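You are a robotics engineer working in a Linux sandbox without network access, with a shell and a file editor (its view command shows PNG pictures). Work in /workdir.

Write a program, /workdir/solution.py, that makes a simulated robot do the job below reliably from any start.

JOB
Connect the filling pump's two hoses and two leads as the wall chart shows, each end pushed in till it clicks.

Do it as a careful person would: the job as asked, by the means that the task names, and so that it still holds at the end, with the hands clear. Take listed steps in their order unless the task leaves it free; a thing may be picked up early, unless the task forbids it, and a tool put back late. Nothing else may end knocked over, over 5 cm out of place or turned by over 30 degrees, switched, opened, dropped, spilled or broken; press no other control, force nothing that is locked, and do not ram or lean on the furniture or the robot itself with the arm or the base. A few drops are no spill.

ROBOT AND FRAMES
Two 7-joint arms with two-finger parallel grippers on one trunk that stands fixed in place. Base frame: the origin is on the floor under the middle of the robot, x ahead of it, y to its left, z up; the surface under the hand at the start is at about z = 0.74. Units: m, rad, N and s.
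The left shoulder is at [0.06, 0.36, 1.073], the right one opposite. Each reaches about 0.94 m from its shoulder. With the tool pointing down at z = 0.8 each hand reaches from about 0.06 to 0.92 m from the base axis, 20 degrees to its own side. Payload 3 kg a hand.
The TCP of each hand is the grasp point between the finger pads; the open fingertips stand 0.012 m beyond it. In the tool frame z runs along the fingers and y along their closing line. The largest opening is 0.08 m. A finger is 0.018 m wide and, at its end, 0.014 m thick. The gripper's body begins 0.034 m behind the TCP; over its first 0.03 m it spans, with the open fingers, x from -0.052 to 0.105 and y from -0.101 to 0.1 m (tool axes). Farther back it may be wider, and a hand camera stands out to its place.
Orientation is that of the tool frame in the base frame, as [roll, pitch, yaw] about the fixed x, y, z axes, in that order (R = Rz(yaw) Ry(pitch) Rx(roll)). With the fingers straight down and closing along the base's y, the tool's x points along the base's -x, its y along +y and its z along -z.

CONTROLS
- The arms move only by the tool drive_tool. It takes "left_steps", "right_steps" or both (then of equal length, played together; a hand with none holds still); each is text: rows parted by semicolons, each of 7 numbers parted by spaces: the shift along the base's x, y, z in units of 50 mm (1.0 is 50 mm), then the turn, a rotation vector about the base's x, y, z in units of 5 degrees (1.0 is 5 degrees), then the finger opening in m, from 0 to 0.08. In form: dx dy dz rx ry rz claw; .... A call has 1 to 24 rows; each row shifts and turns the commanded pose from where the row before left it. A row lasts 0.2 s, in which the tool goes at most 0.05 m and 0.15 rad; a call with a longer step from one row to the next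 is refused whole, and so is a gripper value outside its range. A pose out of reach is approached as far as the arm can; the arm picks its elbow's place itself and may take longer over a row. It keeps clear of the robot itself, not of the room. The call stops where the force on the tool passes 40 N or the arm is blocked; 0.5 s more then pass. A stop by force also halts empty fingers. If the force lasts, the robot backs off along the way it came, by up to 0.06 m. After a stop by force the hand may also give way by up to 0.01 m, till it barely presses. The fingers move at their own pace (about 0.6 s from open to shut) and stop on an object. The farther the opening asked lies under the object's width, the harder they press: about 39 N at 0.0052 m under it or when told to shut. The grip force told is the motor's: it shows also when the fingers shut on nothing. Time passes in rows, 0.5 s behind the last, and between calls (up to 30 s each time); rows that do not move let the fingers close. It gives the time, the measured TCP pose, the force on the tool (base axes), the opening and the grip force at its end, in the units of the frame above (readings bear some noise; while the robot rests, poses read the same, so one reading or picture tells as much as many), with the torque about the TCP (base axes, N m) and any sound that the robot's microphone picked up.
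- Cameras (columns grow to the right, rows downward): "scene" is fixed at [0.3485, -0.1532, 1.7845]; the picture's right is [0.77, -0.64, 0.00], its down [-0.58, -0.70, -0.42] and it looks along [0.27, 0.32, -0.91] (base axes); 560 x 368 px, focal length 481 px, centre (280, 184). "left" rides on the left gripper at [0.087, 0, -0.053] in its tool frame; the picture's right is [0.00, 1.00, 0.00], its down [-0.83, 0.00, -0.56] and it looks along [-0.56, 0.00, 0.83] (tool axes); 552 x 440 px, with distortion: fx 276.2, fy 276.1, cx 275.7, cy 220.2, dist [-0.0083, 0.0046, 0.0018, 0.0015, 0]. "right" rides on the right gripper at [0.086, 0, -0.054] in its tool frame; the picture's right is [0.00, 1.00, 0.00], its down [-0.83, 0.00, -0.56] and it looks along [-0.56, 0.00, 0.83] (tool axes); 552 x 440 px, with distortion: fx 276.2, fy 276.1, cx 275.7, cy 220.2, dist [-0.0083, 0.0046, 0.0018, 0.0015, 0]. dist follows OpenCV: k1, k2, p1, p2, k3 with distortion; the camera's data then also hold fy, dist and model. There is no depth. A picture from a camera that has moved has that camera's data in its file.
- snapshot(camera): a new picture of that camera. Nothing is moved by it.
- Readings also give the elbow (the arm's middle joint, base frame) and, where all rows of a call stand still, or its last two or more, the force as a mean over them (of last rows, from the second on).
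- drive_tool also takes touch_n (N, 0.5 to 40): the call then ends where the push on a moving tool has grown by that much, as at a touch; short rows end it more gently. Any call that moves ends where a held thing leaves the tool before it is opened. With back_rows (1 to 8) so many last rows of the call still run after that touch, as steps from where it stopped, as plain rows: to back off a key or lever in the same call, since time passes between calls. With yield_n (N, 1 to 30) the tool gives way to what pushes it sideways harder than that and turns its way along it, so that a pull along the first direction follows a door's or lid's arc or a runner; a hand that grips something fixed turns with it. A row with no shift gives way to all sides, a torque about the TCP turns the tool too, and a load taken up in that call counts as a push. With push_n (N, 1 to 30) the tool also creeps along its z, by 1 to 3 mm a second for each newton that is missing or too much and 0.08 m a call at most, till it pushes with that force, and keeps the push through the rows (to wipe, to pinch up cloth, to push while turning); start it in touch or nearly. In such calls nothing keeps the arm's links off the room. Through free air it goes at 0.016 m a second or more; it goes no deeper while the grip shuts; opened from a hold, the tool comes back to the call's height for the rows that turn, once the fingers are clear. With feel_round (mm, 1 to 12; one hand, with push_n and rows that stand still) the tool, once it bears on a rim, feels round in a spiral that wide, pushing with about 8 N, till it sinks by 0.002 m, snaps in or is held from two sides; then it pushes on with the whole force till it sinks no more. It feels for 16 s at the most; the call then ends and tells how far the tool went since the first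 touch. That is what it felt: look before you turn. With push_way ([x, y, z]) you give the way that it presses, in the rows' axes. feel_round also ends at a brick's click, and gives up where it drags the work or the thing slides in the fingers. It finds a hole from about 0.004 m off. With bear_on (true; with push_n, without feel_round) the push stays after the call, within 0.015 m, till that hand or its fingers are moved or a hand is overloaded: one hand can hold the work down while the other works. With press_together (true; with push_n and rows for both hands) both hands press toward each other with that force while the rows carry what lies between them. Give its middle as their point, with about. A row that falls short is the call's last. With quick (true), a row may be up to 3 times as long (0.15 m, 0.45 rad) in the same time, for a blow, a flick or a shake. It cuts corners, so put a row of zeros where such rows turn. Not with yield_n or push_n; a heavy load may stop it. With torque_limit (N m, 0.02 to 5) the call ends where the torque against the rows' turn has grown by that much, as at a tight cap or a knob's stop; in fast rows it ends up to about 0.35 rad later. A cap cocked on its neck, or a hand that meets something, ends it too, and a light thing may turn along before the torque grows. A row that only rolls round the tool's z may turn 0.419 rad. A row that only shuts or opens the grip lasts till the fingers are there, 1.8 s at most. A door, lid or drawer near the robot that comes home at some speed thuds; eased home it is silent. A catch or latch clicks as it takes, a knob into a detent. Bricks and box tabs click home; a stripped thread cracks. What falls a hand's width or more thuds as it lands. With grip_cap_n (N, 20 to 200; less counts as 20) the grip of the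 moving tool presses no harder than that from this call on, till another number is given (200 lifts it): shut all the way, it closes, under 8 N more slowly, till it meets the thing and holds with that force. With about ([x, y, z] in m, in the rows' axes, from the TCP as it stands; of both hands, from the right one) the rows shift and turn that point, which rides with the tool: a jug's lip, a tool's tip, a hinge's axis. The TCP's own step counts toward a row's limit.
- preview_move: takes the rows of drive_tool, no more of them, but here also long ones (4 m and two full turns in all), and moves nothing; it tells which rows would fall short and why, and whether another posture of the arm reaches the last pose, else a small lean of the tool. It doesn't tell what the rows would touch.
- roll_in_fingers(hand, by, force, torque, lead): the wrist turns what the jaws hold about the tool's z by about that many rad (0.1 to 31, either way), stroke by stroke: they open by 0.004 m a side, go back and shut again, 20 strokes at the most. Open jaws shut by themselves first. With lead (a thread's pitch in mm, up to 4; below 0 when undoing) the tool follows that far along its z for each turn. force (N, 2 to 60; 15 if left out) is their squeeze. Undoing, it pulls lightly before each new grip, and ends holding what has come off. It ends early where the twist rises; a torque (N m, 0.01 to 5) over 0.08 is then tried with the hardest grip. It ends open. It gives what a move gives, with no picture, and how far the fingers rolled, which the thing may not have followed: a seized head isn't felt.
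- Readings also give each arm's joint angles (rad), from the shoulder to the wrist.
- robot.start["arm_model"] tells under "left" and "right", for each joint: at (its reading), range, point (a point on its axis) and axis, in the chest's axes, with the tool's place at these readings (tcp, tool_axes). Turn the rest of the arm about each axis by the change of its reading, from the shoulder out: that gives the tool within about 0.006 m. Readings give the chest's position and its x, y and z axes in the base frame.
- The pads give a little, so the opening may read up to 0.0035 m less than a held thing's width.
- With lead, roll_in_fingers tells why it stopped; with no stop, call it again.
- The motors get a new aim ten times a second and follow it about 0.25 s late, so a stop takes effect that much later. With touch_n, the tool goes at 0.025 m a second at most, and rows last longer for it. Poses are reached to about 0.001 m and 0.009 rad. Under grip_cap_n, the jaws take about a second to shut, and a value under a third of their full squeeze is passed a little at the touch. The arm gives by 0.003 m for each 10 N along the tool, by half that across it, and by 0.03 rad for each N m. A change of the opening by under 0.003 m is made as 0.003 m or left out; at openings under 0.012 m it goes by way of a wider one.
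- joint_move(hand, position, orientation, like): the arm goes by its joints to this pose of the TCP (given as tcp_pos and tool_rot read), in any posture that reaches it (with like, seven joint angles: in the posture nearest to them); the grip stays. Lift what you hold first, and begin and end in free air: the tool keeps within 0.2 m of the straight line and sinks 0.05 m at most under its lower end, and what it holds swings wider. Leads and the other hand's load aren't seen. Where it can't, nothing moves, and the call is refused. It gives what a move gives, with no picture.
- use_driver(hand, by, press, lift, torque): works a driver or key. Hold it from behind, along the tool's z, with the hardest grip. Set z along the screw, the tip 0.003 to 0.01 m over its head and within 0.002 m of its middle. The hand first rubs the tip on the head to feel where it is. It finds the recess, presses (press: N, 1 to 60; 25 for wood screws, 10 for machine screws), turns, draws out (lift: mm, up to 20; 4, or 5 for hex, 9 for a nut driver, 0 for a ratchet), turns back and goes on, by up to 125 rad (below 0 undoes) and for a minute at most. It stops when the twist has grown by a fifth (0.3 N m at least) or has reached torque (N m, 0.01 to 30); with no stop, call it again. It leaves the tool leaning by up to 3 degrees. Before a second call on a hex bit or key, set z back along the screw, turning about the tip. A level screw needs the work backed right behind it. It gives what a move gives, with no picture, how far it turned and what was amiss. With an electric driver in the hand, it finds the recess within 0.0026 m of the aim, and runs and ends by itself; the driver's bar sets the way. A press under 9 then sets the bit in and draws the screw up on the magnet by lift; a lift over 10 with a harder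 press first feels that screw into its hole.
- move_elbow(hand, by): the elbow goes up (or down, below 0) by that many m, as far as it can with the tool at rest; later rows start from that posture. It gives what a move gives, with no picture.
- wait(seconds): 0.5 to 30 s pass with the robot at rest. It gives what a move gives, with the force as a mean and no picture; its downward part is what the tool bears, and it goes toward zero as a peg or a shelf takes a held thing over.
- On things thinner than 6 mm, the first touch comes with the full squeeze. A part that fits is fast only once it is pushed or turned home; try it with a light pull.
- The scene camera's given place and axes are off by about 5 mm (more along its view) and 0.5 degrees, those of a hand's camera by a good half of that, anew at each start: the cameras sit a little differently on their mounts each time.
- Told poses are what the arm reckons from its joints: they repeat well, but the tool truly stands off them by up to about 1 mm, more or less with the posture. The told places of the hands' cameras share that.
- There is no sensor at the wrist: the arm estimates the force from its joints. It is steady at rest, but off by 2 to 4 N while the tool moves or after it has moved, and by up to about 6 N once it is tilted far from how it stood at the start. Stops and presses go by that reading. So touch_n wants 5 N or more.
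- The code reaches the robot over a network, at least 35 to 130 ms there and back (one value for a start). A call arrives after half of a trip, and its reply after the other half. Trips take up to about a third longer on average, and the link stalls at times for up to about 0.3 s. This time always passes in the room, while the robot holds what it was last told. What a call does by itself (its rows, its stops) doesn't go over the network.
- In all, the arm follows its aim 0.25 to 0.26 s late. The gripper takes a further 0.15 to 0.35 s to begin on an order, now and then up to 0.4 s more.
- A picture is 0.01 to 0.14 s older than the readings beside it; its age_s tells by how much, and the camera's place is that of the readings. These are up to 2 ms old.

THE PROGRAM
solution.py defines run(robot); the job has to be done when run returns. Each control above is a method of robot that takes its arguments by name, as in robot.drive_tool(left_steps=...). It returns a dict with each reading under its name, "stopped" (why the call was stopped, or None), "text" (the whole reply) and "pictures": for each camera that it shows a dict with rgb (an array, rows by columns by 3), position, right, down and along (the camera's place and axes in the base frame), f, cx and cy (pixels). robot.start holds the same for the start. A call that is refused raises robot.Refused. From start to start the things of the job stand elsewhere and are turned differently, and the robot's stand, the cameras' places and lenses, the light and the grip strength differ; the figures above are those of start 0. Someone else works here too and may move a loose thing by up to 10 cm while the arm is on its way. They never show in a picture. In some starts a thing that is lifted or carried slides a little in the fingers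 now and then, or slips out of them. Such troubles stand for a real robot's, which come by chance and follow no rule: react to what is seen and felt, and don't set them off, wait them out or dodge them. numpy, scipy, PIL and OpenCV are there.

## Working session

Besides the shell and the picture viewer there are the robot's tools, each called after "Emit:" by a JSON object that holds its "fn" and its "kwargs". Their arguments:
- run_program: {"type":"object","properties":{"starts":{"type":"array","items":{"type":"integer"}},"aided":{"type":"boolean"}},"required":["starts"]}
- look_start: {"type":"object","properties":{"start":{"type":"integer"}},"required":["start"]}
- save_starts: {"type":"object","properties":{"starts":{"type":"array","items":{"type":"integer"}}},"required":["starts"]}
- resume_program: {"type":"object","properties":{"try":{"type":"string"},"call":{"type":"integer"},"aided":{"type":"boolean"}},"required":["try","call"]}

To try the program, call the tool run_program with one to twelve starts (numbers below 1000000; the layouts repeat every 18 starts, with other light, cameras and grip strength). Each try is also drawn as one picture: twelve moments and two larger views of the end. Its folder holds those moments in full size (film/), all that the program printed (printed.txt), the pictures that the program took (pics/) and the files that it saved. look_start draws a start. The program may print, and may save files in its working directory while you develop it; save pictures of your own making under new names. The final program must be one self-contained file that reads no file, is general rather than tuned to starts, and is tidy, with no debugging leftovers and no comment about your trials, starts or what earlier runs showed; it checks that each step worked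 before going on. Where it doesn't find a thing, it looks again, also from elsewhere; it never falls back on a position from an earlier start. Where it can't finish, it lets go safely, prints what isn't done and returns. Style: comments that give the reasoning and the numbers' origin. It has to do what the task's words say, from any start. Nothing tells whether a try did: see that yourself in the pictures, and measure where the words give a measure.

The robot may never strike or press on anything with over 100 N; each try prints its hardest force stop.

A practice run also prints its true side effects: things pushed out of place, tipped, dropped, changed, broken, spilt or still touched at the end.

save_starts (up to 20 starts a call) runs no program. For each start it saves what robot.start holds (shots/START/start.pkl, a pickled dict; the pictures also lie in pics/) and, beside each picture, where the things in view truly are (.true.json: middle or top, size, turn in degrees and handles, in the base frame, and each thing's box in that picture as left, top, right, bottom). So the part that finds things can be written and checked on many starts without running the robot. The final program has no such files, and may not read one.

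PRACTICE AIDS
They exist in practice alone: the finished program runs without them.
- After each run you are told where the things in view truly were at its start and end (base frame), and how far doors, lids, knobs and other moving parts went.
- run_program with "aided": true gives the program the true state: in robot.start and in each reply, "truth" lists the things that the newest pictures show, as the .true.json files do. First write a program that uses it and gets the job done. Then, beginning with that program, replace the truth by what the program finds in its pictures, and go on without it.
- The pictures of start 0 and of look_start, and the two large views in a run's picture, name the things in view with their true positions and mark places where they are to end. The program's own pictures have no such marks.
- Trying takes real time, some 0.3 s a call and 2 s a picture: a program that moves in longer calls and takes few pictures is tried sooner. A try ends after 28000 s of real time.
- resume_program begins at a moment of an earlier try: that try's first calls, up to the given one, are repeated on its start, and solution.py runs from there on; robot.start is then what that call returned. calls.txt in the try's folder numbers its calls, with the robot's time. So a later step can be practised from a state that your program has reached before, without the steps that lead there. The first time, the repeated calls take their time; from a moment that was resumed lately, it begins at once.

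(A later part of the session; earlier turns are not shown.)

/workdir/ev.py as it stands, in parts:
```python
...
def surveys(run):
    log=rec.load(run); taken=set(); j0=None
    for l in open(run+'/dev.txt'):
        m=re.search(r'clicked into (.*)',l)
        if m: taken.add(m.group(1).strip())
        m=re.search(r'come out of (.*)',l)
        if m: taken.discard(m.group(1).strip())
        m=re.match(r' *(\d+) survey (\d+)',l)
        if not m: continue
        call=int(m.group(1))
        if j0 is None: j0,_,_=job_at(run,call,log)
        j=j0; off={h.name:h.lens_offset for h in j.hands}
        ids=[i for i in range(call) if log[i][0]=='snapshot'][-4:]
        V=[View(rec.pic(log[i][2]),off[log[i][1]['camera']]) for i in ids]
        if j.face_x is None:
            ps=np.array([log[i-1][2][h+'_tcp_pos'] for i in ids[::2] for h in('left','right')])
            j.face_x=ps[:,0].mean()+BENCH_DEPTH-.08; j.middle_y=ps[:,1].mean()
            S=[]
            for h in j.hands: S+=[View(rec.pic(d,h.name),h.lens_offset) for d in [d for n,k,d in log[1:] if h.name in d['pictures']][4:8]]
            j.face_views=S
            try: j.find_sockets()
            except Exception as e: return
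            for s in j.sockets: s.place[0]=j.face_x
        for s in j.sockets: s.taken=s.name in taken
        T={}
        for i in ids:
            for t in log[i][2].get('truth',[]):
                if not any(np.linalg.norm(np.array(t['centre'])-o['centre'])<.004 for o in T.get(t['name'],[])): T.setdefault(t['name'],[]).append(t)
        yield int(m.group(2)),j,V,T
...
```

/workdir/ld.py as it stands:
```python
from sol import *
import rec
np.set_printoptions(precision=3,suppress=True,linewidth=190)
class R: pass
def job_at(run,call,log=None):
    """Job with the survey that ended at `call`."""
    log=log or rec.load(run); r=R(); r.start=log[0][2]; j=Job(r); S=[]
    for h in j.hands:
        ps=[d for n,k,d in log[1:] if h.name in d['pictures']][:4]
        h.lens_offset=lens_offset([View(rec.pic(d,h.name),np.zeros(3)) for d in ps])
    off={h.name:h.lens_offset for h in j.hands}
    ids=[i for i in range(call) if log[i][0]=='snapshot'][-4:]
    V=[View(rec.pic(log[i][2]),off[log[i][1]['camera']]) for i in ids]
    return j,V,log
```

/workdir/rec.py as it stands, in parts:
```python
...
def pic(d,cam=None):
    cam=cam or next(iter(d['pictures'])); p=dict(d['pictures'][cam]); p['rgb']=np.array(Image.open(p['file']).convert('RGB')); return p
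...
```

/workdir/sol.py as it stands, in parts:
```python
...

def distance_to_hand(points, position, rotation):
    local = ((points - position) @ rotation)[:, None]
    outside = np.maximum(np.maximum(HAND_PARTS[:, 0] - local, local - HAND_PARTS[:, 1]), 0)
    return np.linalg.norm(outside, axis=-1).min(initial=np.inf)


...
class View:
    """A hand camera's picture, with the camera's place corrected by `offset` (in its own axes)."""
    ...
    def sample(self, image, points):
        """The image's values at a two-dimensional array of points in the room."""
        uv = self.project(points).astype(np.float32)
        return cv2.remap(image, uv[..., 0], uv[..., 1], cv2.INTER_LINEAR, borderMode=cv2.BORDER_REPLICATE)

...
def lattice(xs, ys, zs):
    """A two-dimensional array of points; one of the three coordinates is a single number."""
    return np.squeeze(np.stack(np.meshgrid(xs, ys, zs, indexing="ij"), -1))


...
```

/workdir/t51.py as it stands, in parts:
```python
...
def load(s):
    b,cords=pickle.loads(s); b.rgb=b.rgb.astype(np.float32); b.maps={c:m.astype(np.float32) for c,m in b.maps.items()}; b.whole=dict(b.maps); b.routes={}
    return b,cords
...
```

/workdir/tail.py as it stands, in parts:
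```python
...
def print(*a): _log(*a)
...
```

Emit:
{"fn": "run_program", "kwargs": {"starts": [206,207,208,209,210,211,212,213,214,215]}}

```text
start 206: the program ran to its end; ended at 1413 s after 882 calls; force stops 2, the hardest at 40 N; side effects: none; picture: runs/029_start206/film.png
truly, at the start (base frame, m): blue hose middle [0.49, 0.197, 0.744]; blue coupling middle [0.548, 0.473, 0.748], turned -163.0 degrees; blue coupling middle [0.456, -0.084, 0.748], turned -111.0 degrees; red hose middle [0.535, 0.172, 0.746]; red coupling middle [0.434, 0.431, 0.749], turned -146.0 degrees; red coupling middle [0.563, -0.106, 0.749], turned 1.0 degrees; black lead middle [0.567, 0.23, 0.743]; black plug middle [0.571, 0.42, 0.746], turned 23.0 degrees; black plug middle [0.579, 0.041, 0.746], turned -133.0 degrees; yellow lead middle [0.607, -0.019, 0.743]; yellow plug middle [0.599, 0.173, 0.746], turned 33.0 degrees; yellow plug middle [0.616, -0.211, 0.746], turned 63.0 degrees; white supply can middle [0.763, 0.427, 0.838], turned -90.0 degrees; power unit middle [0.776, 0.31, 0.785], turned -90.0 degrees; yellow switch box middle [0.738, -0.095, 0.787], turned -85.0 degrees; nozzle stand middle [0.774, -0.224, 0.853], turned -90.0 degrees
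truly, at the end (base frame, m): blue hose middle [0.584, 0.285, 0.764]; blue coupling middle [0.715, 0.427, 0.79], turned -172.0 degrees; blue coupling middle [0.715, 0.134, 0.79], turned 71.0 degrees; red hose middle [0.585, -0.07, 0.764]; red coupling middle [0.715, 0.076, 0.79], turned 172.0 degrees; red coupling middle [0.715, -0.224, 0.79], turned 78.0 degrees; black lead middle [0.626, 0.281, 0.784]; black plug middle [0.711, 0.311, 0.79], turned -90.0 degrees; black plug middle [0.712, 0.192, 0.79], turned -90.0 degrees; yellow lead middle [0.619, -0.025, 0.768]; yellow plug middle [0.714, 0.018, 0.79], turned 114.0 degrees; yellow plug middle [0.714, -0.097, 0.79], turned 102.0 degrees; tester spray middle [0.376, -0.702, 0.779], turned -90.0 degrees; yellow cloth middle [0.529, -0.498, 0.758], its own corners [[0.488, -0.56, 0.743], [0.463, -0.434, 0.764], [0.56, -0.522, 0.782], [0.589, -0.623, 0.742]], 27% lying open; white tester jar middle [0.496, -0.732, 0.766], turned -90.0 degrees; teal balm jar middle [0.531, 0.756, 0.757], turned 170.0 degrees
yellow lead: moving a plug to a free spot
black lead: lifting it clear of the others
black lead: taking a plug to 12 V unit DC
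black lead: taking a plug to 12 V unit DC
black lead: taking a plug to 12 V unit DC
yellow lead: lifting it clear of the others
yellow lead: taking a plug to start box SIGNAL
yellow lead: clicked into start box SIGNAL
yellow lead: moving a plug to a free spot
yellow lead: taking a plug to pump SWITCH
yellow lead: clicked into pump SWITCH
blue hose: lifting it clear of the others
blue hose: taking a plug to can OUTLET
blue hose: clicked into can OUTLET
blue hose: moving a plug to a free spot
blue hose: taking a plug to pump IN
blue hose: clicked into pump IN
red hose: lifting it clear of the others
red hose: taking a plug to nozzle INLET
red hose: clicked into nozzle INLET
red hose: moving a plug to a free spot
red hose: taking a plug to pump OUT
red hose: clicked into pump OUT
black lead: lifting it clear of the others
black lead: taking a plug to 12 V unit DC
black lead: clicked into 12 V unit DC
black lead: taking a plug to pump POWER
black lead: clicked into pump POWER

start 207: the program ran to its end; ended at 653 s after 421 calls; force stops 0; side effects: none; picture: runs/029_start207/film.png
truly, at the start (base frame, m): blue hose middle [0.455, 0.113, 0.744]; blue coupling middle [0.466, 0.396, 0.748], turned -165.0 degrees; blue coupling middle [0.444, -0.17, 0.748], turned -123.0 degrees; red hose middle [0.499, 0.13, 0.744]; red coupling middle [0.501, 0.413, 0.748], turned -151.0 degrees; red coupling middle [0.497, -0.153, 0.748], turned -17.0 degrees; black lead middle [0.617, 0.214, 0.743]; black plug middle [0.572, 0.398, 0.746], turned 49.0 degrees; black plug middle [0.662, 0.029, 0.746], turned 49.0 degrees; yellow lead middle [0.58, 0.035, 0.744]; yellow plug middle [0.62, 0.223, 0.751], turned -146.0 degrees; yellow plug middle [0.542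, -0.153, 0.746], turned 20.0 degrees; yellow switch box middle [0.739, -0.084, 0.787], turned -92.0 degrees; nozzle stand middle [0.76, -0.233, 0.853], turned -93.0 degrees; power unit middle [0.714, 0.294, 0.785], turned -89.0 degrees; white supply can middle [0.749, 0.435, 0.838], turned -93.0 degrees
truly, at the end (base frame, m): blue hose middle [0.586, 0.29, 0.764]; blue coupling middle [0.715, 0.436, 0.79], turned 111.0 degrees; blue coupling middle [0.715, 0.134, 0.79], turned 38.0 degrees; red hose middle [0.587, -0.075, 0.764]; red coupling middle [0.715, 0.076, 0.79], turned -93.0 degrees; red coupling middle [0.715, -0.233, 0.79], turned 38.0 degrees; black lead middle [0.6, 0.244, 0.769]; black plug middle [0.683, 0.293, 0.791], turned 2.0 degrees; black plug middle [0.712, 0.192, 0.79], turned 90.0 degrees; yellow lead middle [0.615, -0.027, 0.767]; yellow plug middle [0.714, 0.018, 0.79], turned -117.0 degrees; yellow plug middle [0.714, -0.084, 0.79], turned -66.0 degrees; tester spray middle [0.376, -0.702, 0.779], turned -90.0 degrees; yellow cloth middle [0.529, -0.498, 0.758], its own corners [[0.487, -0.56, 0.743], [0.463, -0.434, 0.764], [0.56, -0.522, 0.782], [0.589, -0.623, 0.742]], 27% lying open; white tester jar middle [0.496, -0.732, 0.766], turned -90.0 degrees; teal balm jar middle [0.531, 0.756, 0.757], turned 170.0 degrees
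yellow lead: taking a plug to start box SIGNAL
yellow lead: clicked into start box SIGNAL
yellow lead: moving a plug to a free spot
yellow lead: taking a plug to pump SWITCH
yellow lead: clicked into pump SWITCH
black lead: taking a plug to 12 V unit DC
black lead: clicked into 12 V unit DC
black lead: moving a plug to a free spot
black lead: taking a plug to pump POWER
black lead: clicked into pump POWER
blue hose: taking a plug to can OUTLET
blue hose: clicked into can OUTLET
blue hose: taking a plug to pump IN
blue hose: clicked into pump IN
red hose: taking a plug to nozzle INLET
red hose: clicked into nozzle INLET
red hose: taking a plug to pump OUT
red hose: clicked into pump OUT

start 208: the program ran to its end; ended at 861 s after 506 calls; force stops 0; side effects: none; picture: runs/029_start208/film.png
truly, at the start (base frame, m): blue hose middle [0.469, 0.27, 0.744]; blue coupling middle [0.468, 0.553, 0.748], turned -162.0 degrees; blue coupling middle [0.47, -0.013, 0.748], turned -121.0 degrees; red hose middle [0.577, 0.219, 0.745]; red coupling middle [0.609, 0.5, 0.748], turned 94.0 degrees; red coupling middle [0.539, -0.062, 0.748], turned -16.0 degrees; black lead middle [0.593, 0.344, 0.743]; black plug middle [0.525, 0.522, 0.746], turned 58.0 degrees; black plug middle [0.66, 0.167, 0.746], turned -110.0 degrees; yellow lead middle [0.632, 0.07, 0.743]; yellow plug middle [0.644, 0.26, 0.747], turned 73.0 degrees; yellow plug middle [0.636, -0.122, 0.746], turned 94.0 degrees; light switch rocker middle [0.833, 0.3, 1.243], turned to 7.0 degrees (shut -7.0, open 7.0)
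truly, at the end (base frame, m): blue hose middle [0.587, 0.393, 0.764]; blue coupling middle [0.715, 0.544, 0.79], turned 156.0 degrees; blue coupling middle [0.715, 0.234, 0.79], turned 86.0 degrees; red hose middle [0.577, 0.026, 0.769]; red coupling middle [0.715, 0.176, 0.79], turned -90.0 degrees; red coupling middle [0.696, -0.129, 0.79], turned -90.0 degrees; black lead middle [0.617, 0.362, 0.766]; black plug middle [0.711, 0.419, 0.79], turned 3.0 degrees; black plug middle [0.712, 0.292, 0.79], turned 91.0 degrees; yellow lead middle [0.615, 0.064, 0.767]; yellow plug middle [0.714, 0.118, 0.79], turned 114.0 degrees; yellow plug middle [0.714, -0.001, 0.79], turned -79.0 degrees; tester spray middle [0.376, -0.602, 0.779], turned -90.0 degrees; white tester jar middle [0.496, -0.632, 0.766], turned -90.0 degrees; yellow cloth middle [0.529, -0.398, 0.758], its own corners [[0.488, -0.46, 0.743], [0.463, -0.334, 0.764], [0.56, -0.422, 0.782], [0.589, -0.523, 0.742]], 27% lying open
truly, parts that move: light switch rocker turns from -7 (shut) to 7 (open) degrees: 7 at the start, 7 to 7 on the way, 7 at the end
yellow lead: moving a plug to a free spot
yellow lead: taking a plug to start box SIGNAL
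yellow lead: clicked into start box SIGNAL
yellow lead: taking a plug to pump SWITCH
yellow lead: clicked into pump SWITCH
black lead: lifting it clear of the others
black lead: taking a plug to 12 V unit DC
black lead: clicked into 12 V unit DC
black lead: moving a plug to a free spot
black lead: taking a plug to pump POWER
black lead: clicked into pump POWER
blue hose: taking a plug to can OUTLET
blue hose: clicked into can OUTLET
blue hose: taking a plug to pump IN
blue hose: clicked into pump IN
red hose: lifting it clear of the others
red hose: taking a plug to nozzle INLET
red hose: clicked into nozzle INLET
red hose: taking a plug to pump OUT
red hose: clicked into pump OUT

start 209: the program ran to its end; ended at 827 s after 518 calls; force stops 0; side effects: none; picture: runs/029_start209/film.png
truly, at the start (base frame, m): blue hose middle [0.456, 0.162, 0.744]; blue coupling middle [0.443, 0.445, 0.748], turned -160.0 degrees; blue coupling middle [0.469, -0.12, 0.748], turned -118.0 degrees; red hose middle [0.531, 0.097, 0.744]; red coupling middle [0.501, 0.378, 0.748], turned -144.0 degrees; red coupling middle [0.561, -0.185, 0.748], turned -11.0 degrees; black lead middle [0.631, 0.171, 0.744]; black plug middle [0.597, 0.355, 0.746], turned 156.0 degrees; black plug middle [0.658, -0.014, 0.746], turned 171.0 degrees; yellow lead middle [0.615, 0.144, 0.743]; yellow plug middle [0.661, 0.33, 0.746], turned 13.0 degrees; yellow plug middle [0.567, -0.042, 0.746], turned 22.0 degrees; light switch rocker middle [0.833, 0.25, 1.243], turned to 7.0 degrees (shut -7.0, open 7.0); yellow switch box middle [0.749, -0.041, 0.787], turned -94.0 degrees
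truly, at the end (base frame, m): blue hose middle [0.585, 0.34, 0.764]; blue coupling middle [0.715, 0.485, 0.79], turned 157.0 degrees; blue coupling middle [0.715, 0.184, 0.79], turned 67.0 degrees; red hose middle [0.585, -0.022, 0.764]; red coupling middle [0.715, 0.126, 0.79], turned 162.0 degrees; red coupling middle [0.715, -0.177, 0.79], turned -92.0 degrees; black lead middle [0.616, 0.306, 0.767]; black plug middle [0.712, 0.36, 0.79], turned 163.0 degrees; black plug middle [0.712, 0.242, 0.79], turned 90.0 degrees; yellow lead middle [0.616, 0.019, 0.767]; yellow plug middle [0.714, 0.068, 0.79], turned -90.0 degrees; yellow plug middle [0.714, -0.04, 0.79], turned -90.0 degrees; tester spray middle [0.376, -0.652, 0.779], turned -90.0 degrees; yellow cloth middle [0.529, -0.448, 0.758], its own corners [[0.488, -0.51, 0.743], [0.463, -0.384, 0.764], [0.56, -0.472, 0.782], [0.589, -0.573, 0.742]], 27% lying open; white tester jar middle [0.496, -0.682, 0.766], turned -90.0 degrees
truly, parts that move: light switch rocker turns from -7 (shut) to 7 (open) degrees: 7 at the start, 7 to 7 on the way, 7 at the end
black lead: taking a plug to 12 V unit DC
black lead: clicked into 12 V unit DC
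black lead: moving a plug to a free spot
black lead: taking a plug to pump POWER
black lead: clicked into pump POWER
yellow lead: lifting it clear of the others
yellow lead: moving a plug to a free spot
yellow lead: moving a plug to a free spot
yellow lead: moving a plug to a free spot
yellow lead: taking a plug to start box SIGNAL
yellow lead: clicked into start box SIGNAL
yellow lead: moving a plug to a free spot
yellow lead: taking a plug to pump SWITCH
yellow lead: clicked into pump SWITCH
blue hose: taking a plug to can OUTLET
blue hose: clicked into can OUTLET
blue hose: taking a plug to pump IN
blue hose: clicked into pump IN
red hose: taking a plug to nozzle INLET
red hose: clicked into nozzle INLET
red hose: taking a plug to pump OUT
red hose: clicked into pump OUT

start 210: the program ran to its end; ended at 914 s after 519 calls; force stops 0; side effects: none; picture: runs/029_start210/film.png
truly, at the start (base frame, m): blue hose middle [0.664, 0.233, 0.745]; blue coupling middle [0.619, 0.512, 0.748], turned -151.0 degrees; blue coupling middle [0.719, -0.045, 0.748], turned 105.0 degrees; red hose middle [0.585, 0.219, 0.744]; red coupling middle [0.557, 0.501, 0.748], turned -139.0 degrees; red coupling middle [0.613, -0.063, 0.748], turned -71.0 degrees; black lead middle [0.617, 0.207, 0.743]; black plug middle [0.549, 0.38, 0.747], turned 125.0 degrees; black plug middle [0.618, 0.023, 0.746], turned 3.0 degrees; yellow lead middle [0.689, 0.024, 0.743]; yellow plug middle [0.69, 0.216, 0.746], turned 27.0 degrees; yellow plug middle [0.685, -0.168, 0.746], turned 42.0 degrees; yellow switch box middle [0.846, -0.041, 0.787], turned -78.0 degrees
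truly, at the end (base frame, m): blue hose middle [0.685, 0.341, 0.768]; blue coupling middle [0.815, 0.496, 0.79], turned 90.0 degrees; blue coupling middle [0.815, 0.184, 0.79], turned 90.0 degrees; red hose middle [0.686, -0.024, 0.764]; red coupling middle [0.815, 0.126, 0.79], turned -130.0 degrees; red coupling middle [0.815, -0.183, 0.79], turned -10.0 degrees; black lead middle [0.716, 0.31, 0.768]; black plug middle [0.812, 0.368, 0.79], turned 140.0 degrees; black plug middle [0.812, 0.242, 0.79], turned 57.0 degrees; yellow lead middle [0.717, 0.023, 0.765]; yellow plug middle [0.814, 0.068, 0.79], turned -101.0 degrees; yellow plug middle [0.814, -0.041, 0.79], turned 80.0 degrees; tester spray middle [0.476, -0.652, 0.779], turned -90.0 degrees; white tester jar middle [0.596, -0.682, 0.766], turned -90.0 degrees; yellow cloth middle [0.629, -0.448, 0.758], its own corners [[0.588, -0.51, 0.743], [0.563, -0.384, 0.764], [0.66, -0.472, 0.782], [0.689, -0.573, 0.742]], 27% lying open
truly, parts that move: light switch rocker turns from -7 (shut) to 7 (open) degrees: 7 at the start, 7 to 7 on the way, 7 at the end
black lead: moving a plug to a free spot
black lead: taking a plug to 12 V unit DC
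black lead: clicked into 12 V unit DC
black lead: moving a plug to a free spot
black lead: taking a plug to pump POWER
black lead: clicked into pump POWER
yellow lead: lifting it clear of the others
yellow lead: taking a plug to start box SIGNAL
yellow lead: clicked into start box SIGNAL
yellow lead: moving a plug to a free spot
yellow lead: taking a plug to pump SWITCH
yellow lead: clicked into pump SWITCH
red hose: taking a plug to nozzle INLET
red hose: clicked into nozzle INLET
red hose: taking a plug to pump OUT
red hose: clicked into pump OUT
blue hose: lifting it clear of the others
blue hose: taking a plug to can OUTLET
blue hose: clicked into can OUTLET
blue hose: taking a plug to pump IN
blue hose: clicked into pump IN

start 211: the program ran to its end; ended at 806 s after 476 calls; force stops 2, the hardest at 40 N; side effects: none; picture: runs/029_start211/film.png
truly, at the start (base frame, m): blue hose middle [0.453, 0.173, 0.744]; blue coupling middle [0.432, 0.455, 0.748], turned -158.0 degrees; blue coupling middle [0.474, -0.109, 0.748], turned -116.0 degrees; red hose middle [0.503, 0.11, 0.744]; red coupling middle [0.525, 0.392, 0.748], turned 31.0 degrees; red coupling middle [0.491, -0.173, 0.748], turned -60.0 degrees; black lead middle [0.527, 0.267, 0.743]; black plug middle [0.511, 0.456, 0.746], turned -151.0 degrees; black plug middle [0.544, 0.078, 0.746], turned 20.0 degrees; yellow lead middle [0.599, 0.005, 0.743]; yellow plug middle [0.641, 0.193, 0.746], turned 21.0 degrees; yellow plug middle [0.557, -0.182, 0.746], turned 57.0 degrees; power unit middle [0.731, 0.36, 0.785], turned -88.0 degrees; yellow switch box middle [0.755, -0.032, 0.787], turned -93.0 degrees; white supply can middle [0.776, 0.49, 0.838], turned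 -90.0 degrees; nozzle stand middle [0.757, -0.18, 0.853], turned -83.0 degrees
truly, at the end (base frame, m): blue hose middle [0.586, 0.342, 0.764]; blue coupling middle [0.715, 0.49, 0.79], turned 129.0 degrees; blue coupling middle [0.715, 0.184, 0.79], turned 35.0 degrees; red hose middle [0.587, -0.028, 0.768]; red coupling middle [0.715, 0.126, 0.79], turned -90.0 degrees; red coupling middle [0.715, -0.182, 0.79], turned -91.0 degrees; black lead middle [0.612, 0.307, 0.766]; black plug middle [0.701, 0.361, 0.791], turned -22.0 degrees; black plug middle [0.712, 0.242, 0.79], turned 90.0 degrees; yellow lead middle [0.614, 0.023, 0.767]; yellow plug middle [0.714, 0.068, 0.79], turned 91.0 degrees; yellow plug middle [0.714, -0.032, 0.79], turned 58.0 degrees; tester spray middle [0.376, -0.652, 0.779], turned -90.0 degrees; yellow cloth middle [0.529, -0.448, 0.758], its own corners [[0.487, -0.51, 0.743], [0.463, -0.384, 0.764], [0.56, -0.472, 0.782], [0.589, -0.573, 0.742]], 27% lying open; white tester jar middle [0.496, -0.682, 0.766], turned -90.0 degrees
yellow lead: taking a plug to start box SIGNAL
yellow lead: clicked into start box SIGNAL
yellow lead: taking a plug to pump SWITCH
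yellow lead: clicked into pump SWITCH
black lead: lifting it clear of the others
black lead: lifting it clear of the others
black lead: taking a plug to 12 V unit DC
black lead: clicked into 12 V unit DC
black lead: taking a plug to pump POWER
black lead: clicked into pump POWER
blue hose: taking a plug to can OUTLET
blue hose: clicked into can OUTLET
blue hose: taking a plug to pump IN
blue hose: clicked into pump IN
red hose: lifting it clear of the others
red hose: taking a plug to nozzle INLET
red hose: clicked into nozzle INLET
red hose: taking a plug to pump OUT
red hose: clicked into pump OUT

start 212: the program ran to its end; ended at 648 s after 447 calls; force stops 0; side effects: none; picture: runs/029_start212/film.png
truly, at the start (base frame, m): blue hose middle [0.513, 0.129, 0.744]; blue coupling middle [0.515, 0.412, 0.748], turned -78.0 degrees; blue coupling middle [0.489, -0.153, 0.748], turned -69.0 degrees; red hose middle [0.484, 0.151, 0.749]; red coupling middle [0.432, 0.429, 0.748], turned -175.0 degrees; red coupling middle [0.543, -0.126, 0.748], turned 12.0 degrees; black lead middle [0.63, 0.221, 0.743]; black plug middle [0.619, 0.41, 0.746], turned 47.0 degrees; black plug middle [0.641, 0.031, 0.746], turned 46.0 degrees; yellow lead middle [0.587, -0.004, 0.743]; yellow plug middle [0.591, 0.188, 0.746], turned 33.0 degrees; yellow plug middle [0.584, -0.196, 0.746], turned 69.0 degrees; nozzle stand middle [0.777, -0.222, 0.853], turned -90.0 degrees; yellow switch box middle [0.776, -0.1, 0.787], turned -90.0 degrees; filling pump middle [0.776, 0.105, 0.817], turned -90.0 degrees
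truly, at the end (base frame, m): blue hose middle [0.587, 0.293, 0.764]; blue coupling middle [0.715, 0.444, 0.79], turned -116.0 degrees; blue coupling middle [0.715, 0.134, 0.79], turned 5.0 degrees; red hose middle [0.584, -0.07, 0.764]; red coupling middle [0.715, 0.076, 0.79], turned 168.0 degrees; red coupling middle [0.715, -0.222, 0.79], turned -73.0 degrees; black lead middle [0.615, 0.258, 0.769]; black plug middle [0.712, 0.31, 0.79], turned 104.0 degrees; black plug middle [0.712, 0.192, 0.79], turned 90.0 degrees; yellow lead middle [0.615, -0.035, 0.768]; yellow plug middle [0.714, 0.018, 0.79], turned -143.0 degrees; yellow plug middle [0.714, -0.1, 0.79], turned 7.0 degrees; tester spray middle [0.376, -0.702, 0.779], turned -90.0 degrees; yellow cloth middle [0.529, -0.498, 0.758], its own corners [[0.488, -0.56, 0.743], [0.463, -0.434, 0.764], [0.56, -0.522, 0.782], [0.589, -0.623, 0.742]], 27% lying open; white tester jar middle [0.496, -0.732, 0.766], turned -90.0 degrees; teal balm jar middle [0.531, 0.756, 0.757], turned 170.0 degrees
yellow lead: taking a plug to start box SIGNAL
yellow lead: clicked into start box SIGNAL
yellow lead: taking a plug to pump SWITCH
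yellow lead: clicked into pump SWITCH
black lead: moving a plug to a free spot
black lead: taking a plug to 12 V unit DC
black lead: clicked into 12 V unit DC
black lead: moving a plug to a free spot
black lead: taking a plug to pump POWER
black lead: clicked into pump POWER
red hose: taking a plug to nozzle INLET
red hose: clicked into nozzle INLET
red hose: taking a plug to pump OUT
red hose: clicked into pump OUT
blue hose: taking a plug to can OUTLET
blue hose: clicked into can OUTLET
blue hose: taking a plug to pump IN
blue hose: clicked into pump IN

start 213: the program ran to its end; ended at 804 s after 485 calls; force stops 0; side effects: none; picture: runs/029_start213/film.png
truly, at the start (base frame, m): blue hose middle [0.515, 0.205, 0.744]; blue coupling middle [0.552, 0.485, 0.748], turned -167.0 degrees; blue coupling middle [0.48, -0.076, 0.748], turned -121.0 degrees; red hose middle [0.587, 0.071, 0.744]; red coupling middle [0.576, 0.352, 0.748], turned -160.0 degrees; red coupling middle [0.622, -0.21, 0.748], turned -17.0 degrees; black lead middle [0.617, 0.289, 0.743]; black plug middle [0.645, 0.477, 0.746], turned 31.0 degrees; black plug middle [0.59, 0.101, 0.746], turned 28.0 degrees; yellow lead middle [0.692, 0.06, 0.743]; yellow plug middle [0.71, 0.251, 0.746], turned 28.0 degrees; yellow plug middle [0.673, -0.132, 0.746], turned 64.0 degrees; white supply can middle [0.785, 0.496, 0.838], turned -89.0 degrees; nozzle stand middle [0.767, -0.174, 0.853], turned -79.0 degrees; power unit middle [0.797, 0.347, 0.785], turned -94.0 degrees; yellow switch box middle [0.826, -0.05, 0.787], turned -90.0 degrees
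truly, at the end (base frame, m): blue hose middle [0.637, 0.344, 0.764]; blue coupling middle [0.765, 0.496, 0.79], turned 152.0 degrees; blue coupling middle [0.765, 0.184, 0.79], turned -79.0 degrees; red hose middle [0.622, -0.024, 0.767]; red coupling middle [0.765, 0.126, 0.789], turned -81.0 degrees; red coupling middle [0.737, -0.174, 0.79], turned 63.0 degrees; black lead middle [0.665, 0.301, 0.767]; black plug middle [0.761, 0.348, 0.79], turned -164.0 degrees; black plug middle [0.762, 0.242, 0.79], turned 86.0 degrees; yellow lead middle [0.665, 0.014, 0.767]; yellow plug middle [0.764, 0.068, 0.79], turned -101.0 degrees; yellow plug middle [0.764, -0.05, 0.79], turned 46.0 degrees; tester spray middle [0.426, -0.652, 0.779], turned -90.0 degrees; yellow cloth middle [0.579, -0.448, 0.758], its own corners [[0.538, -0.51, 0.743], [0.513, -0.384, 0.764], [0.61, -0.472, 0.782], [0.639, -0.573, 0.742]], 27% lying open; white tester jar middle [0.546, -0.682, 0.766], turned -90.0 degrees
yellow lead: moving a plug to a free spot
yellow lead: taking a plug to start box SIGNAL
yellow lead: clicked into start box SIGNAL
yellow lead: moving a plug to a free spot
yellow lead: taking a plug to pump SWITCH
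yellow lead: clicked into pump SWITCH
black lead: taking a plug to 12 V unit DC
black lead: clicked into 12 V unit DC
black lead: moving a plug to a free spot
black lead: taking a plug to pump POWER
black lead: clicked into pump POWER
blue hose: taking a plug to can OUTLET
blue hose: clicked into can OUTLET
blue hose: taking a plug to pump IN
blue hose: clicked into pump IN
red hose: lifting it clear of the others
red hose: taking a plug to nozzle INLET
red hose: clicked into nozzle INLET
red hose: taking a plug to pump OUT
red hose: clicked into pump OUT

start 214: the program ran to its end; ended at 831 s after 486 calls; force stops 0; side effects: none; picture: runs/029_start214/film.png
truly, at the start (base frame, m): blue hose middle [0.461, 0.083, 0.744]; blue coupling middle [0.475, 0.366, 0.748], turned -165.0 degrees; blue coupling middle [0.448, -0.199, 0.748], turned -123.0 degrees; red hose middle [0.505, 0.011, 0.744]; red coupling middle [0.518, 0.293, 0.748], turned -153.0 degrees; red coupling middle [0.492, -0.272, 0.748], turned -19.0 degrees; black lead middle [0.621, 0.285, 0.743]; black plug middle [0.677, 0.466, 0.746], turned 27.0 degrees; black plug middle [0.565, 0.104, 0.746], turned 25.0 degrees; yellow lead middle [0.589, -0.07, 0.743]; yellow plug middle [0.624, 0.119, 0.746], turned 23.0 degrees; yellow plug middle [0.553, -0.259, 0.746], turned 59.0 degrees; nozzle stand middle [0.706, -0.219, 0.853], turned -88.0 degrees; white supply can middle [0.768, 0.437, 0.838], turned -92.0 degrees; power unit middle [0.749, 0.312, 0.785], turned -92.0 degrees; yellow switch box middle [0.76, -0.078, 0.787], turned -92.0 degrees
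truly, at the end (base frame, m): blue hose middle [0.586, 0.289, 0.764]; blue coupling middle [0.715, 0.438, 0.79], turned -129.0 degrees; blue coupling middle [0.715, 0.134, 0.79], turned -8.0 degrees; red hose middle [0.568, -0.063, 0.765]; red coupling middle [0.715, 0.076, 0.79], turned -168.0 degrees; red coupling middle [0.681, -0.219, 0.79], turned 127.0 degrees; black lead middle [0.617, 0.258, 0.766]; black plug middle [0.711, 0.314, 0.79], turned -18.0 degrees; black plug middle [0.712, 0.192, 0.79], turned 90.0 degrees; yellow lead middle [0.614, -0.023, 0.767]; yellow plug middle [0.714, 0.018, 0.79], turned -110.0 degrees; yellow plug middle [0.714, -0.077, 0.79], turned -42.0 degrees; tester spray middle [0.376, -0.702, 0.779], turned -90.0 degrees; yellow cloth middle [0.529, -0.498, 0.758], its own corners [[0.487, -0.56, 0.743], [0.463, -0.434, 0.764], [0.56, -0.522, 0.782], [0.589, -0.623, 0.742]], 27% lying open; white tester jar middle [0.496, -0.732, 0.766], turned -90.0 degrees; teal balm jar middle [0.531, 0.756, 0.757], turned 170.0 degrees
yellow lead: taking a plug to start box SIGNAL
yellow lead: clicked into start box SIGNAL
yellow lead: taking a plug to pump SWITCH
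yellow lead: clicked into pump SWITCH
black lead: moving a plug to a free spot
black lead: lifting it clear of the others
black lead: taking a plug to 12 V unit DC
black lead: clicked into 12 V unit DC
black lead: taking a plug to pump POWER
black lead: clicked into pump POWER
blue hose: taking a plug to can OUTLET
blue hose: clicked into can OUTLET
blue hose: taking a plug to pump IN
blue hose: clicked into pump IN
red hose: lifting it clear of the others
red hose: taking a plug to nozzle INLET
red hose: clicked into nozzle INLET
red hose: taking a plug to pump OUT
red hose: clicked into pump OUT

start 215: the program ran to its end; ended at 699 s after 401 calls; force stops 0; side effects: none; picture: runs/029_start215/film.png
truly, at the start (base frame, m): blue hose middle [0.482, 0.12, 0.744]; blue coupling middle [0.497, 0.403, 0.748], turned -166.0 degrees; blue coupling middle [0.467, -0.162, 0.748], turned -124.0 degrees; red hose middle [0.533, 0.06, 0.744]; red coupling middle [0.543, 0.343, 0.748], turned -153.0 degrees; red coupling middle [0.524, -0.223, 0.748], turned -19.0 degrees; black lead middle [0.602, 0.283, 0.743]; black plug middle [0.556, 0.467, 0.746], turned 56.0 degrees; black plug middle [0.649, 0.099, 0.746], turned 43.0 degrees; yellow lead middle [0.596, 0.07, 0.743]; yellow plug middle [0.587, 0.262, 0.746], turned 28.0 degrees; yellow plug middle [0.587, -0.122, 0.746], turned 77.0 degrees; yellow switch box middle [0.717, -0.08, 0.787], turned -88.0 degrees; nozzle stand middle [0.759, -0.223, 0.853], turned -84.0 degrees; filling pump middle [0.776, 0.105, 0.817], turned -90.0 degrees; white supply can middle [0.742, 0.438, 0.838], turned -83.0 degrees
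truly, at the end (base frame, m): blue hose middle [0.586, 0.29, 0.764]; blue coupling middle [0.715, 0.437, 0.79], turned 165.0 degrees; blue coupling middle [0.715, 0.134, 0.79], turned 61.0 degrees; red hose middle [0.585, -0.074, 0.768]; red coupling middle [0.715, 0.076, 0.79], turned -90.0 degrees; red coupling middle [0.715, -0.224, 0.79], turned -91.0 degrees; black lead middle [0.607, 0.246, 0.767]; black plug middle [0.697, 0.293, 0.79], turned 116.0 degrees; black plug middle [0.712, 0.192, 0.79], turned 90.0 degrees; yellow lead middle [0.604, -0.019, 0.767]; yellow plug middle [0.714, 0.018, 0.79], turned 160.0 degrees; yellow plug middle [0.691, -0.079, 0.79], turned 127.0 degrees; tester spray middle [0.376, -0.702, 0.779], turned -90.0 degrees; yellow cloth middle [0.529, -0.498, 0.758], its own corners [[0.488, -0.56, 0.743], [0.463, -0.434, 0.764], [0.56, -0.522, 0.782], [0.589, -0.623, 0.742]], 27% lying open; white tester jar middle [0.496, -0.732, 0.766], turned -90.0 degrees
yellow lead: taking a plug to start box SIGNAL
yellow lead: clicked into start box SIGNAL
yellow lead: taking a plug to pump SWITCH
yellow lead: clicked into pump SWITCH
black lead: taking a plug to 12 V unit DC
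black lead: clicked into 12 V unit DC
black lead: taking a plug to pump POWER
black lead: clicked into pump POWER
blue hose: taking a plug to can OUTLET
blue hose: clicked into can OUTLET
blue hose: taking a plug to pump IN
blue hose: clicked into pump IN
red hose: lifting it clear of the others
red hose: taking a plug to nozzle INLET
red hose: clicked into nozzle INLET
red hose: taking a plug to pump OUT
red hose: clicked into pump OUT
```

```bash
cd /workdir; ls shots | tr '\n' ' '; ls runs/029_start206 runs/029_start206/pics | head -30; ls v | head -50
```

```text
0 1 10 11 12 13 14 15 16 17 2 3 4 5 6 7 8 9 runs/029_start206:
calls.txt
film
film.png
pics
printed.txt
solution.py

runs/029_start206/pics:
000_left.json
000_left.png
000_right.json
000_right.png
000_scene.json
000_scene.png
002_left.json
002_left.png
003_right.json
003_right.png
005_left.json
005_left.png
006_right.json
006_right.png
009_left.json
009_left.png
010_right.json
010_right.png
012_left.json
012_left.png
013_right.json
L18.jpg
L19.jpg
L20.jpg
L21.jpg
L22.jpg
L23.jpg
L24.jpg
L25.jpg
L26.jpg
a.png
b.png
c.png
d.png
e.png
f.png
```

View /workdir/runs/029_start206/film.png

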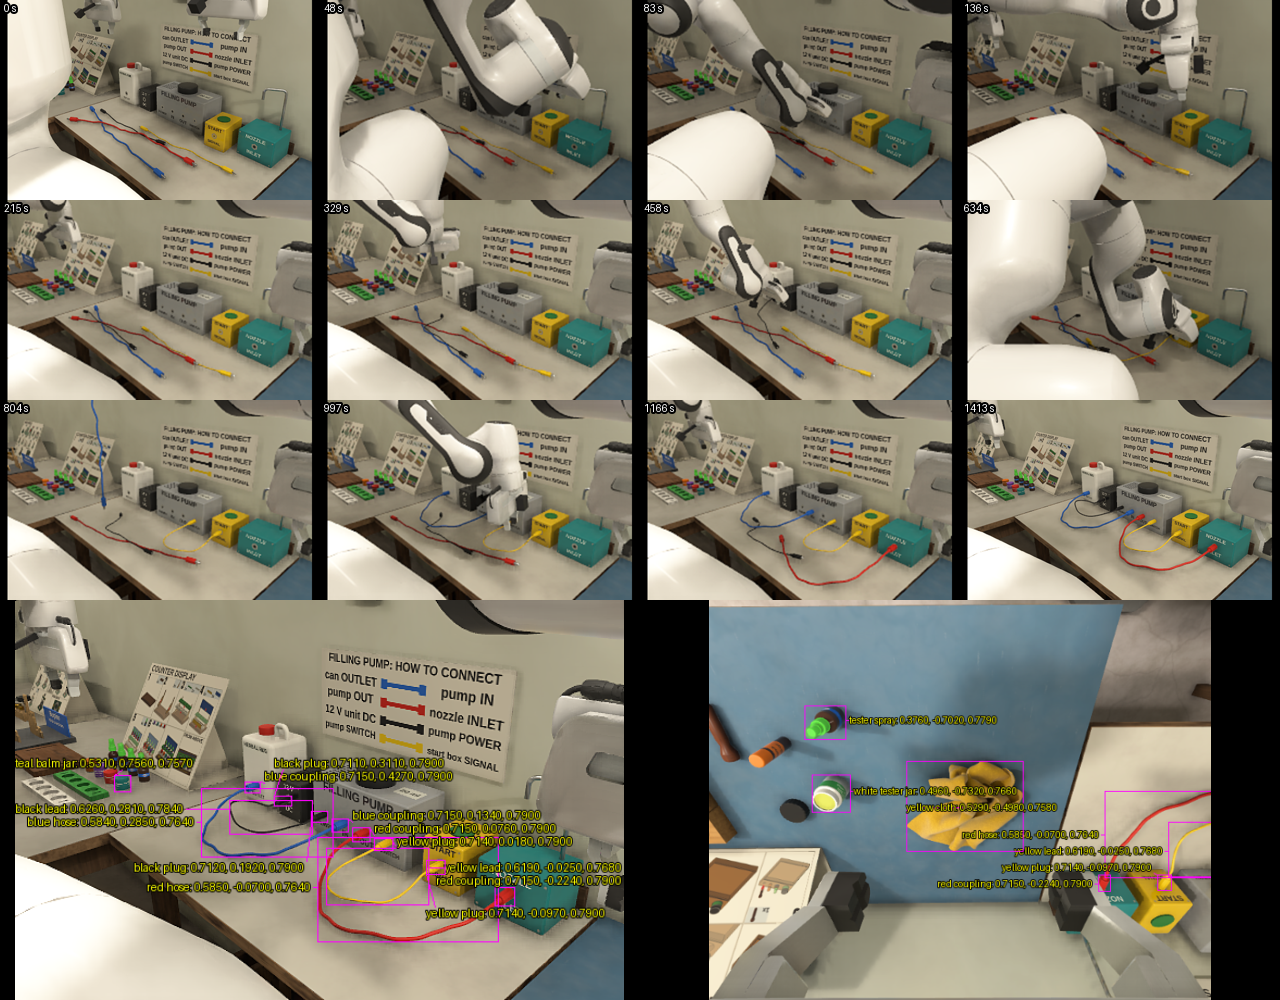

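```bash
cd /workdir && ls runs/029_start206/film; cat > t54.py <<'E'
import glob,cv2,numpy as np,re
by={}
for r in sorted(glob.glob('runs/02[6-9]_*')):
    if r.endswith('start89'): continue
    by[int(r.split('start')[1])%18]=r
print(sorted(by))
ims=[]
for k in sorted(by):
    im=cv2.imread(by[k]+'/film.png')[600:1000,15:625]
    f=sorted(glob.glob(by[k]+'/film/*'))
    im=cv2.imread([x for x in f if re.search(r'\d',x.split('/')[-1])][-1]); h,w=im.shape[:2]
    im=cv2.resize(im[int(.08*h):int(.85*h),int(.3*w):int(.95*w)],(330,270),interpolation=cv2.INTER_AREA); cv2.putText(im,str(k),(2,14),0,.5,(0,0,255)); ims.append(im)
while len(ims)%5: ims.append(ims[0]*0)
cv2.imwrite('v/d.png',np.vstack([np.hstack(ims[i:i+5]) for i in range(0,len(ims),5)]))
E
python3 t54.py
```

```text
00_0s.png
01_48s.png
02_83s.png
03_136s.png
04_215s.png
05_329s.png
06_458s.png
07_634s.png
08_804s.png
09_997s.png
10_1166s.png
11_1413s.png
[0, 1, 2, 3, 4, 5, 6, 7, 8, 9, 10, 11, 12, 13, 14, 15, 16, 17]
```

View /workdir/v/d.png

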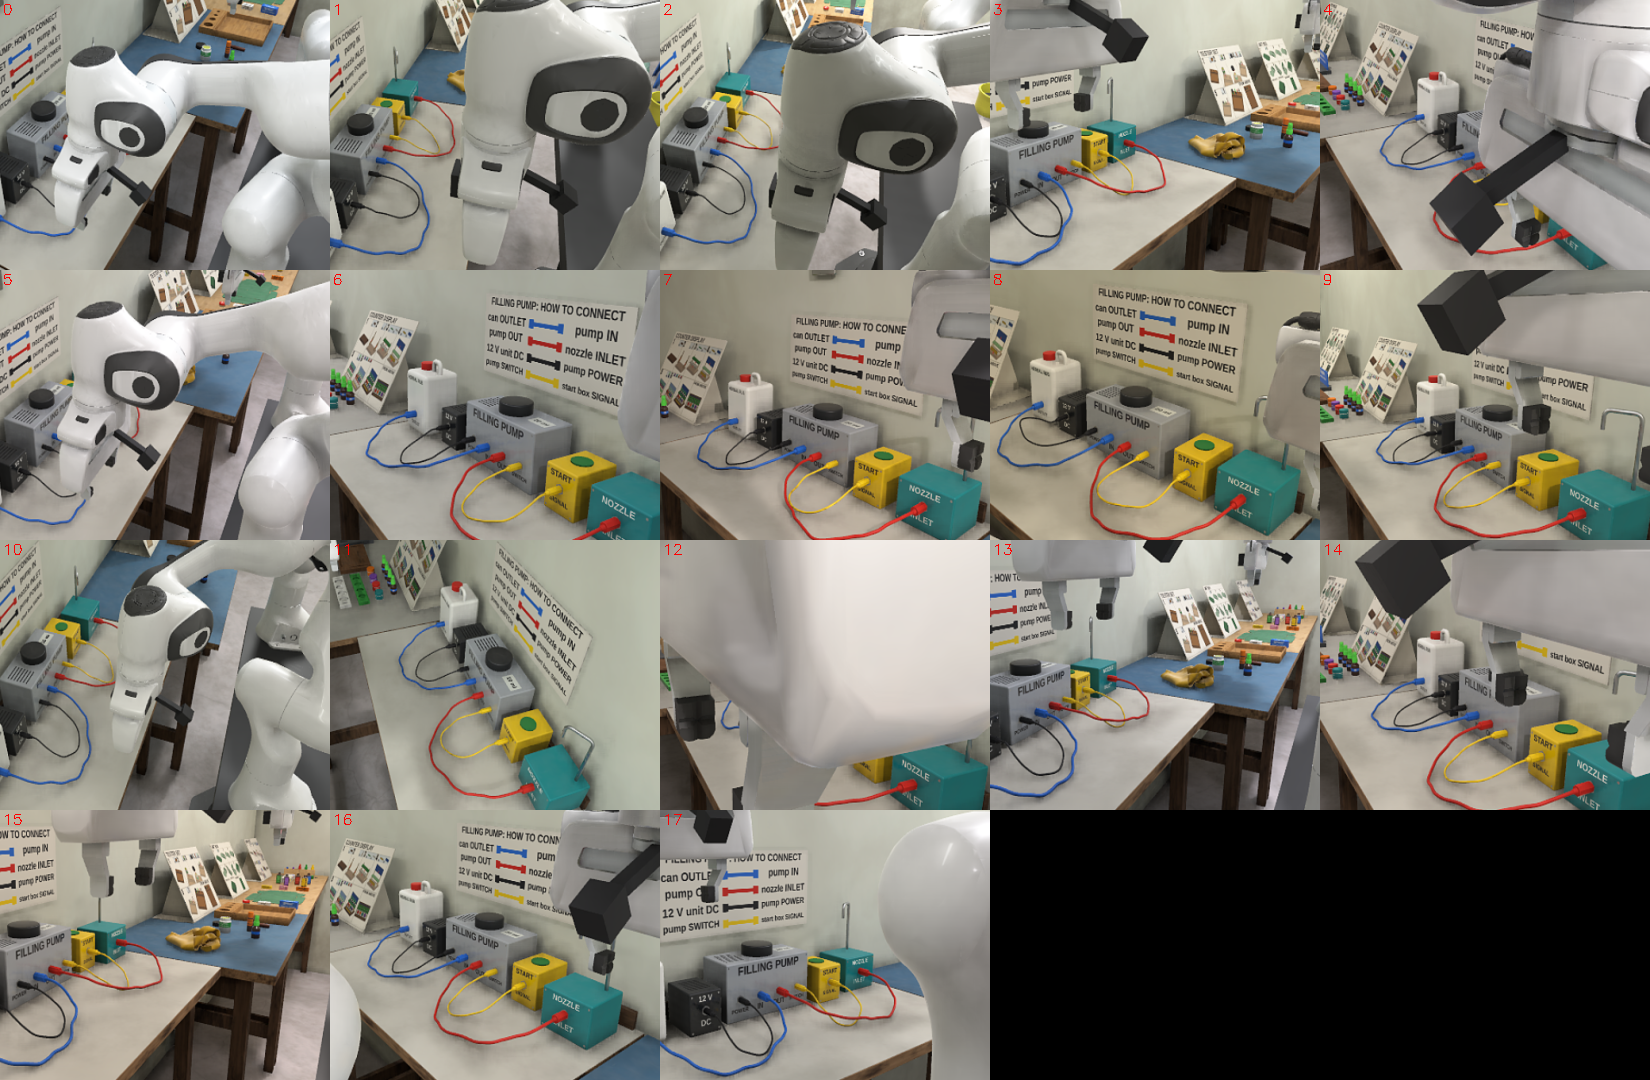

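```bash
cd /workdir && cat > t55.py <<'E'
from ld import *
import glob,json,pickle
by={}
for r in sorted(glob.glob('runs/02[6-8]_*')):
    if not r.endswith('start89'): by[int(r.split('start')[1])%18]=r
ims=[]
for k in sorted(by):
    log=rec.load(by[k]); 
    # face x and middle from the truth at the end
    T=[t['centre'] for n,kw,d in log[-60:] for t in d.get('truth',[]) if t['name'] in('blue coupling','red coupling')]
    T=np.array(T); fx=T[:,0].max()+.007; ys=np.unique(T[:,1].round(2)); my=np.mean([y for y in ys if abs(y-ys.mean())<.12])
    P=[(i,c,d) for i,(n,kw,d) in enumerate(log) for c in d['pictures'] if 'file' in d['pictures'][c]]
    # labels: the last face sweep before the first survey
    c1=int([l for l in open(by[k]+'/dev.txt') if 'survey 1' in l][0].split()[0])
    cand=[(i,c,d) for i,c,d in P if c1-16<i<c1-5]
    i,c,d=min(cand,key=lambda p:abs(p[2]['pictures'][p[1]]['position'][1]-my))
    v=View(rec.pic(d,c),np.zeros(3)); a=v.sample(v.rgb,lattice(fx,my+np.arange(.125,-.125,-.00076),np.arange(.81,.745,-.00076)).transpose(1,0,2))
    v=View(rec.pic(log[0][2],'scene'),np.zeros(3)); b=v.sample(v.rgb,lattice(fx+.118,my+np.linspace(.2,-.2,a.shape[1]),np.linspace(1.16,.88,190)).transpose(1,0,2))
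    f=cv2.imread(sorted(glob.glob(by[k]+'/film/*'))[0])[...,::-1]; h,w=f.shape[:2]
    b=cv2.resize(f[:int(.75*h)],(a.shape[1],165),interpolation=cv2.INTER_AREA)
    im=np.vstack([b,a/a.max()*255])[...,::-1].astype(np.uint8).copy(); cv2.putText(im,str(k),(2,14),0,.5,(0,0,255)); ims.append(cv2.resize(im,(330,250)))
while len(ims)%5: ims.append(ims[0]*0)
cv2.imwrite('v/d.png',np.vstack([np.hstack(ims[i:i+5]) for i in range(0,len(ims),5)]))
E
python3 t55.py
```

```text
(no output)
```

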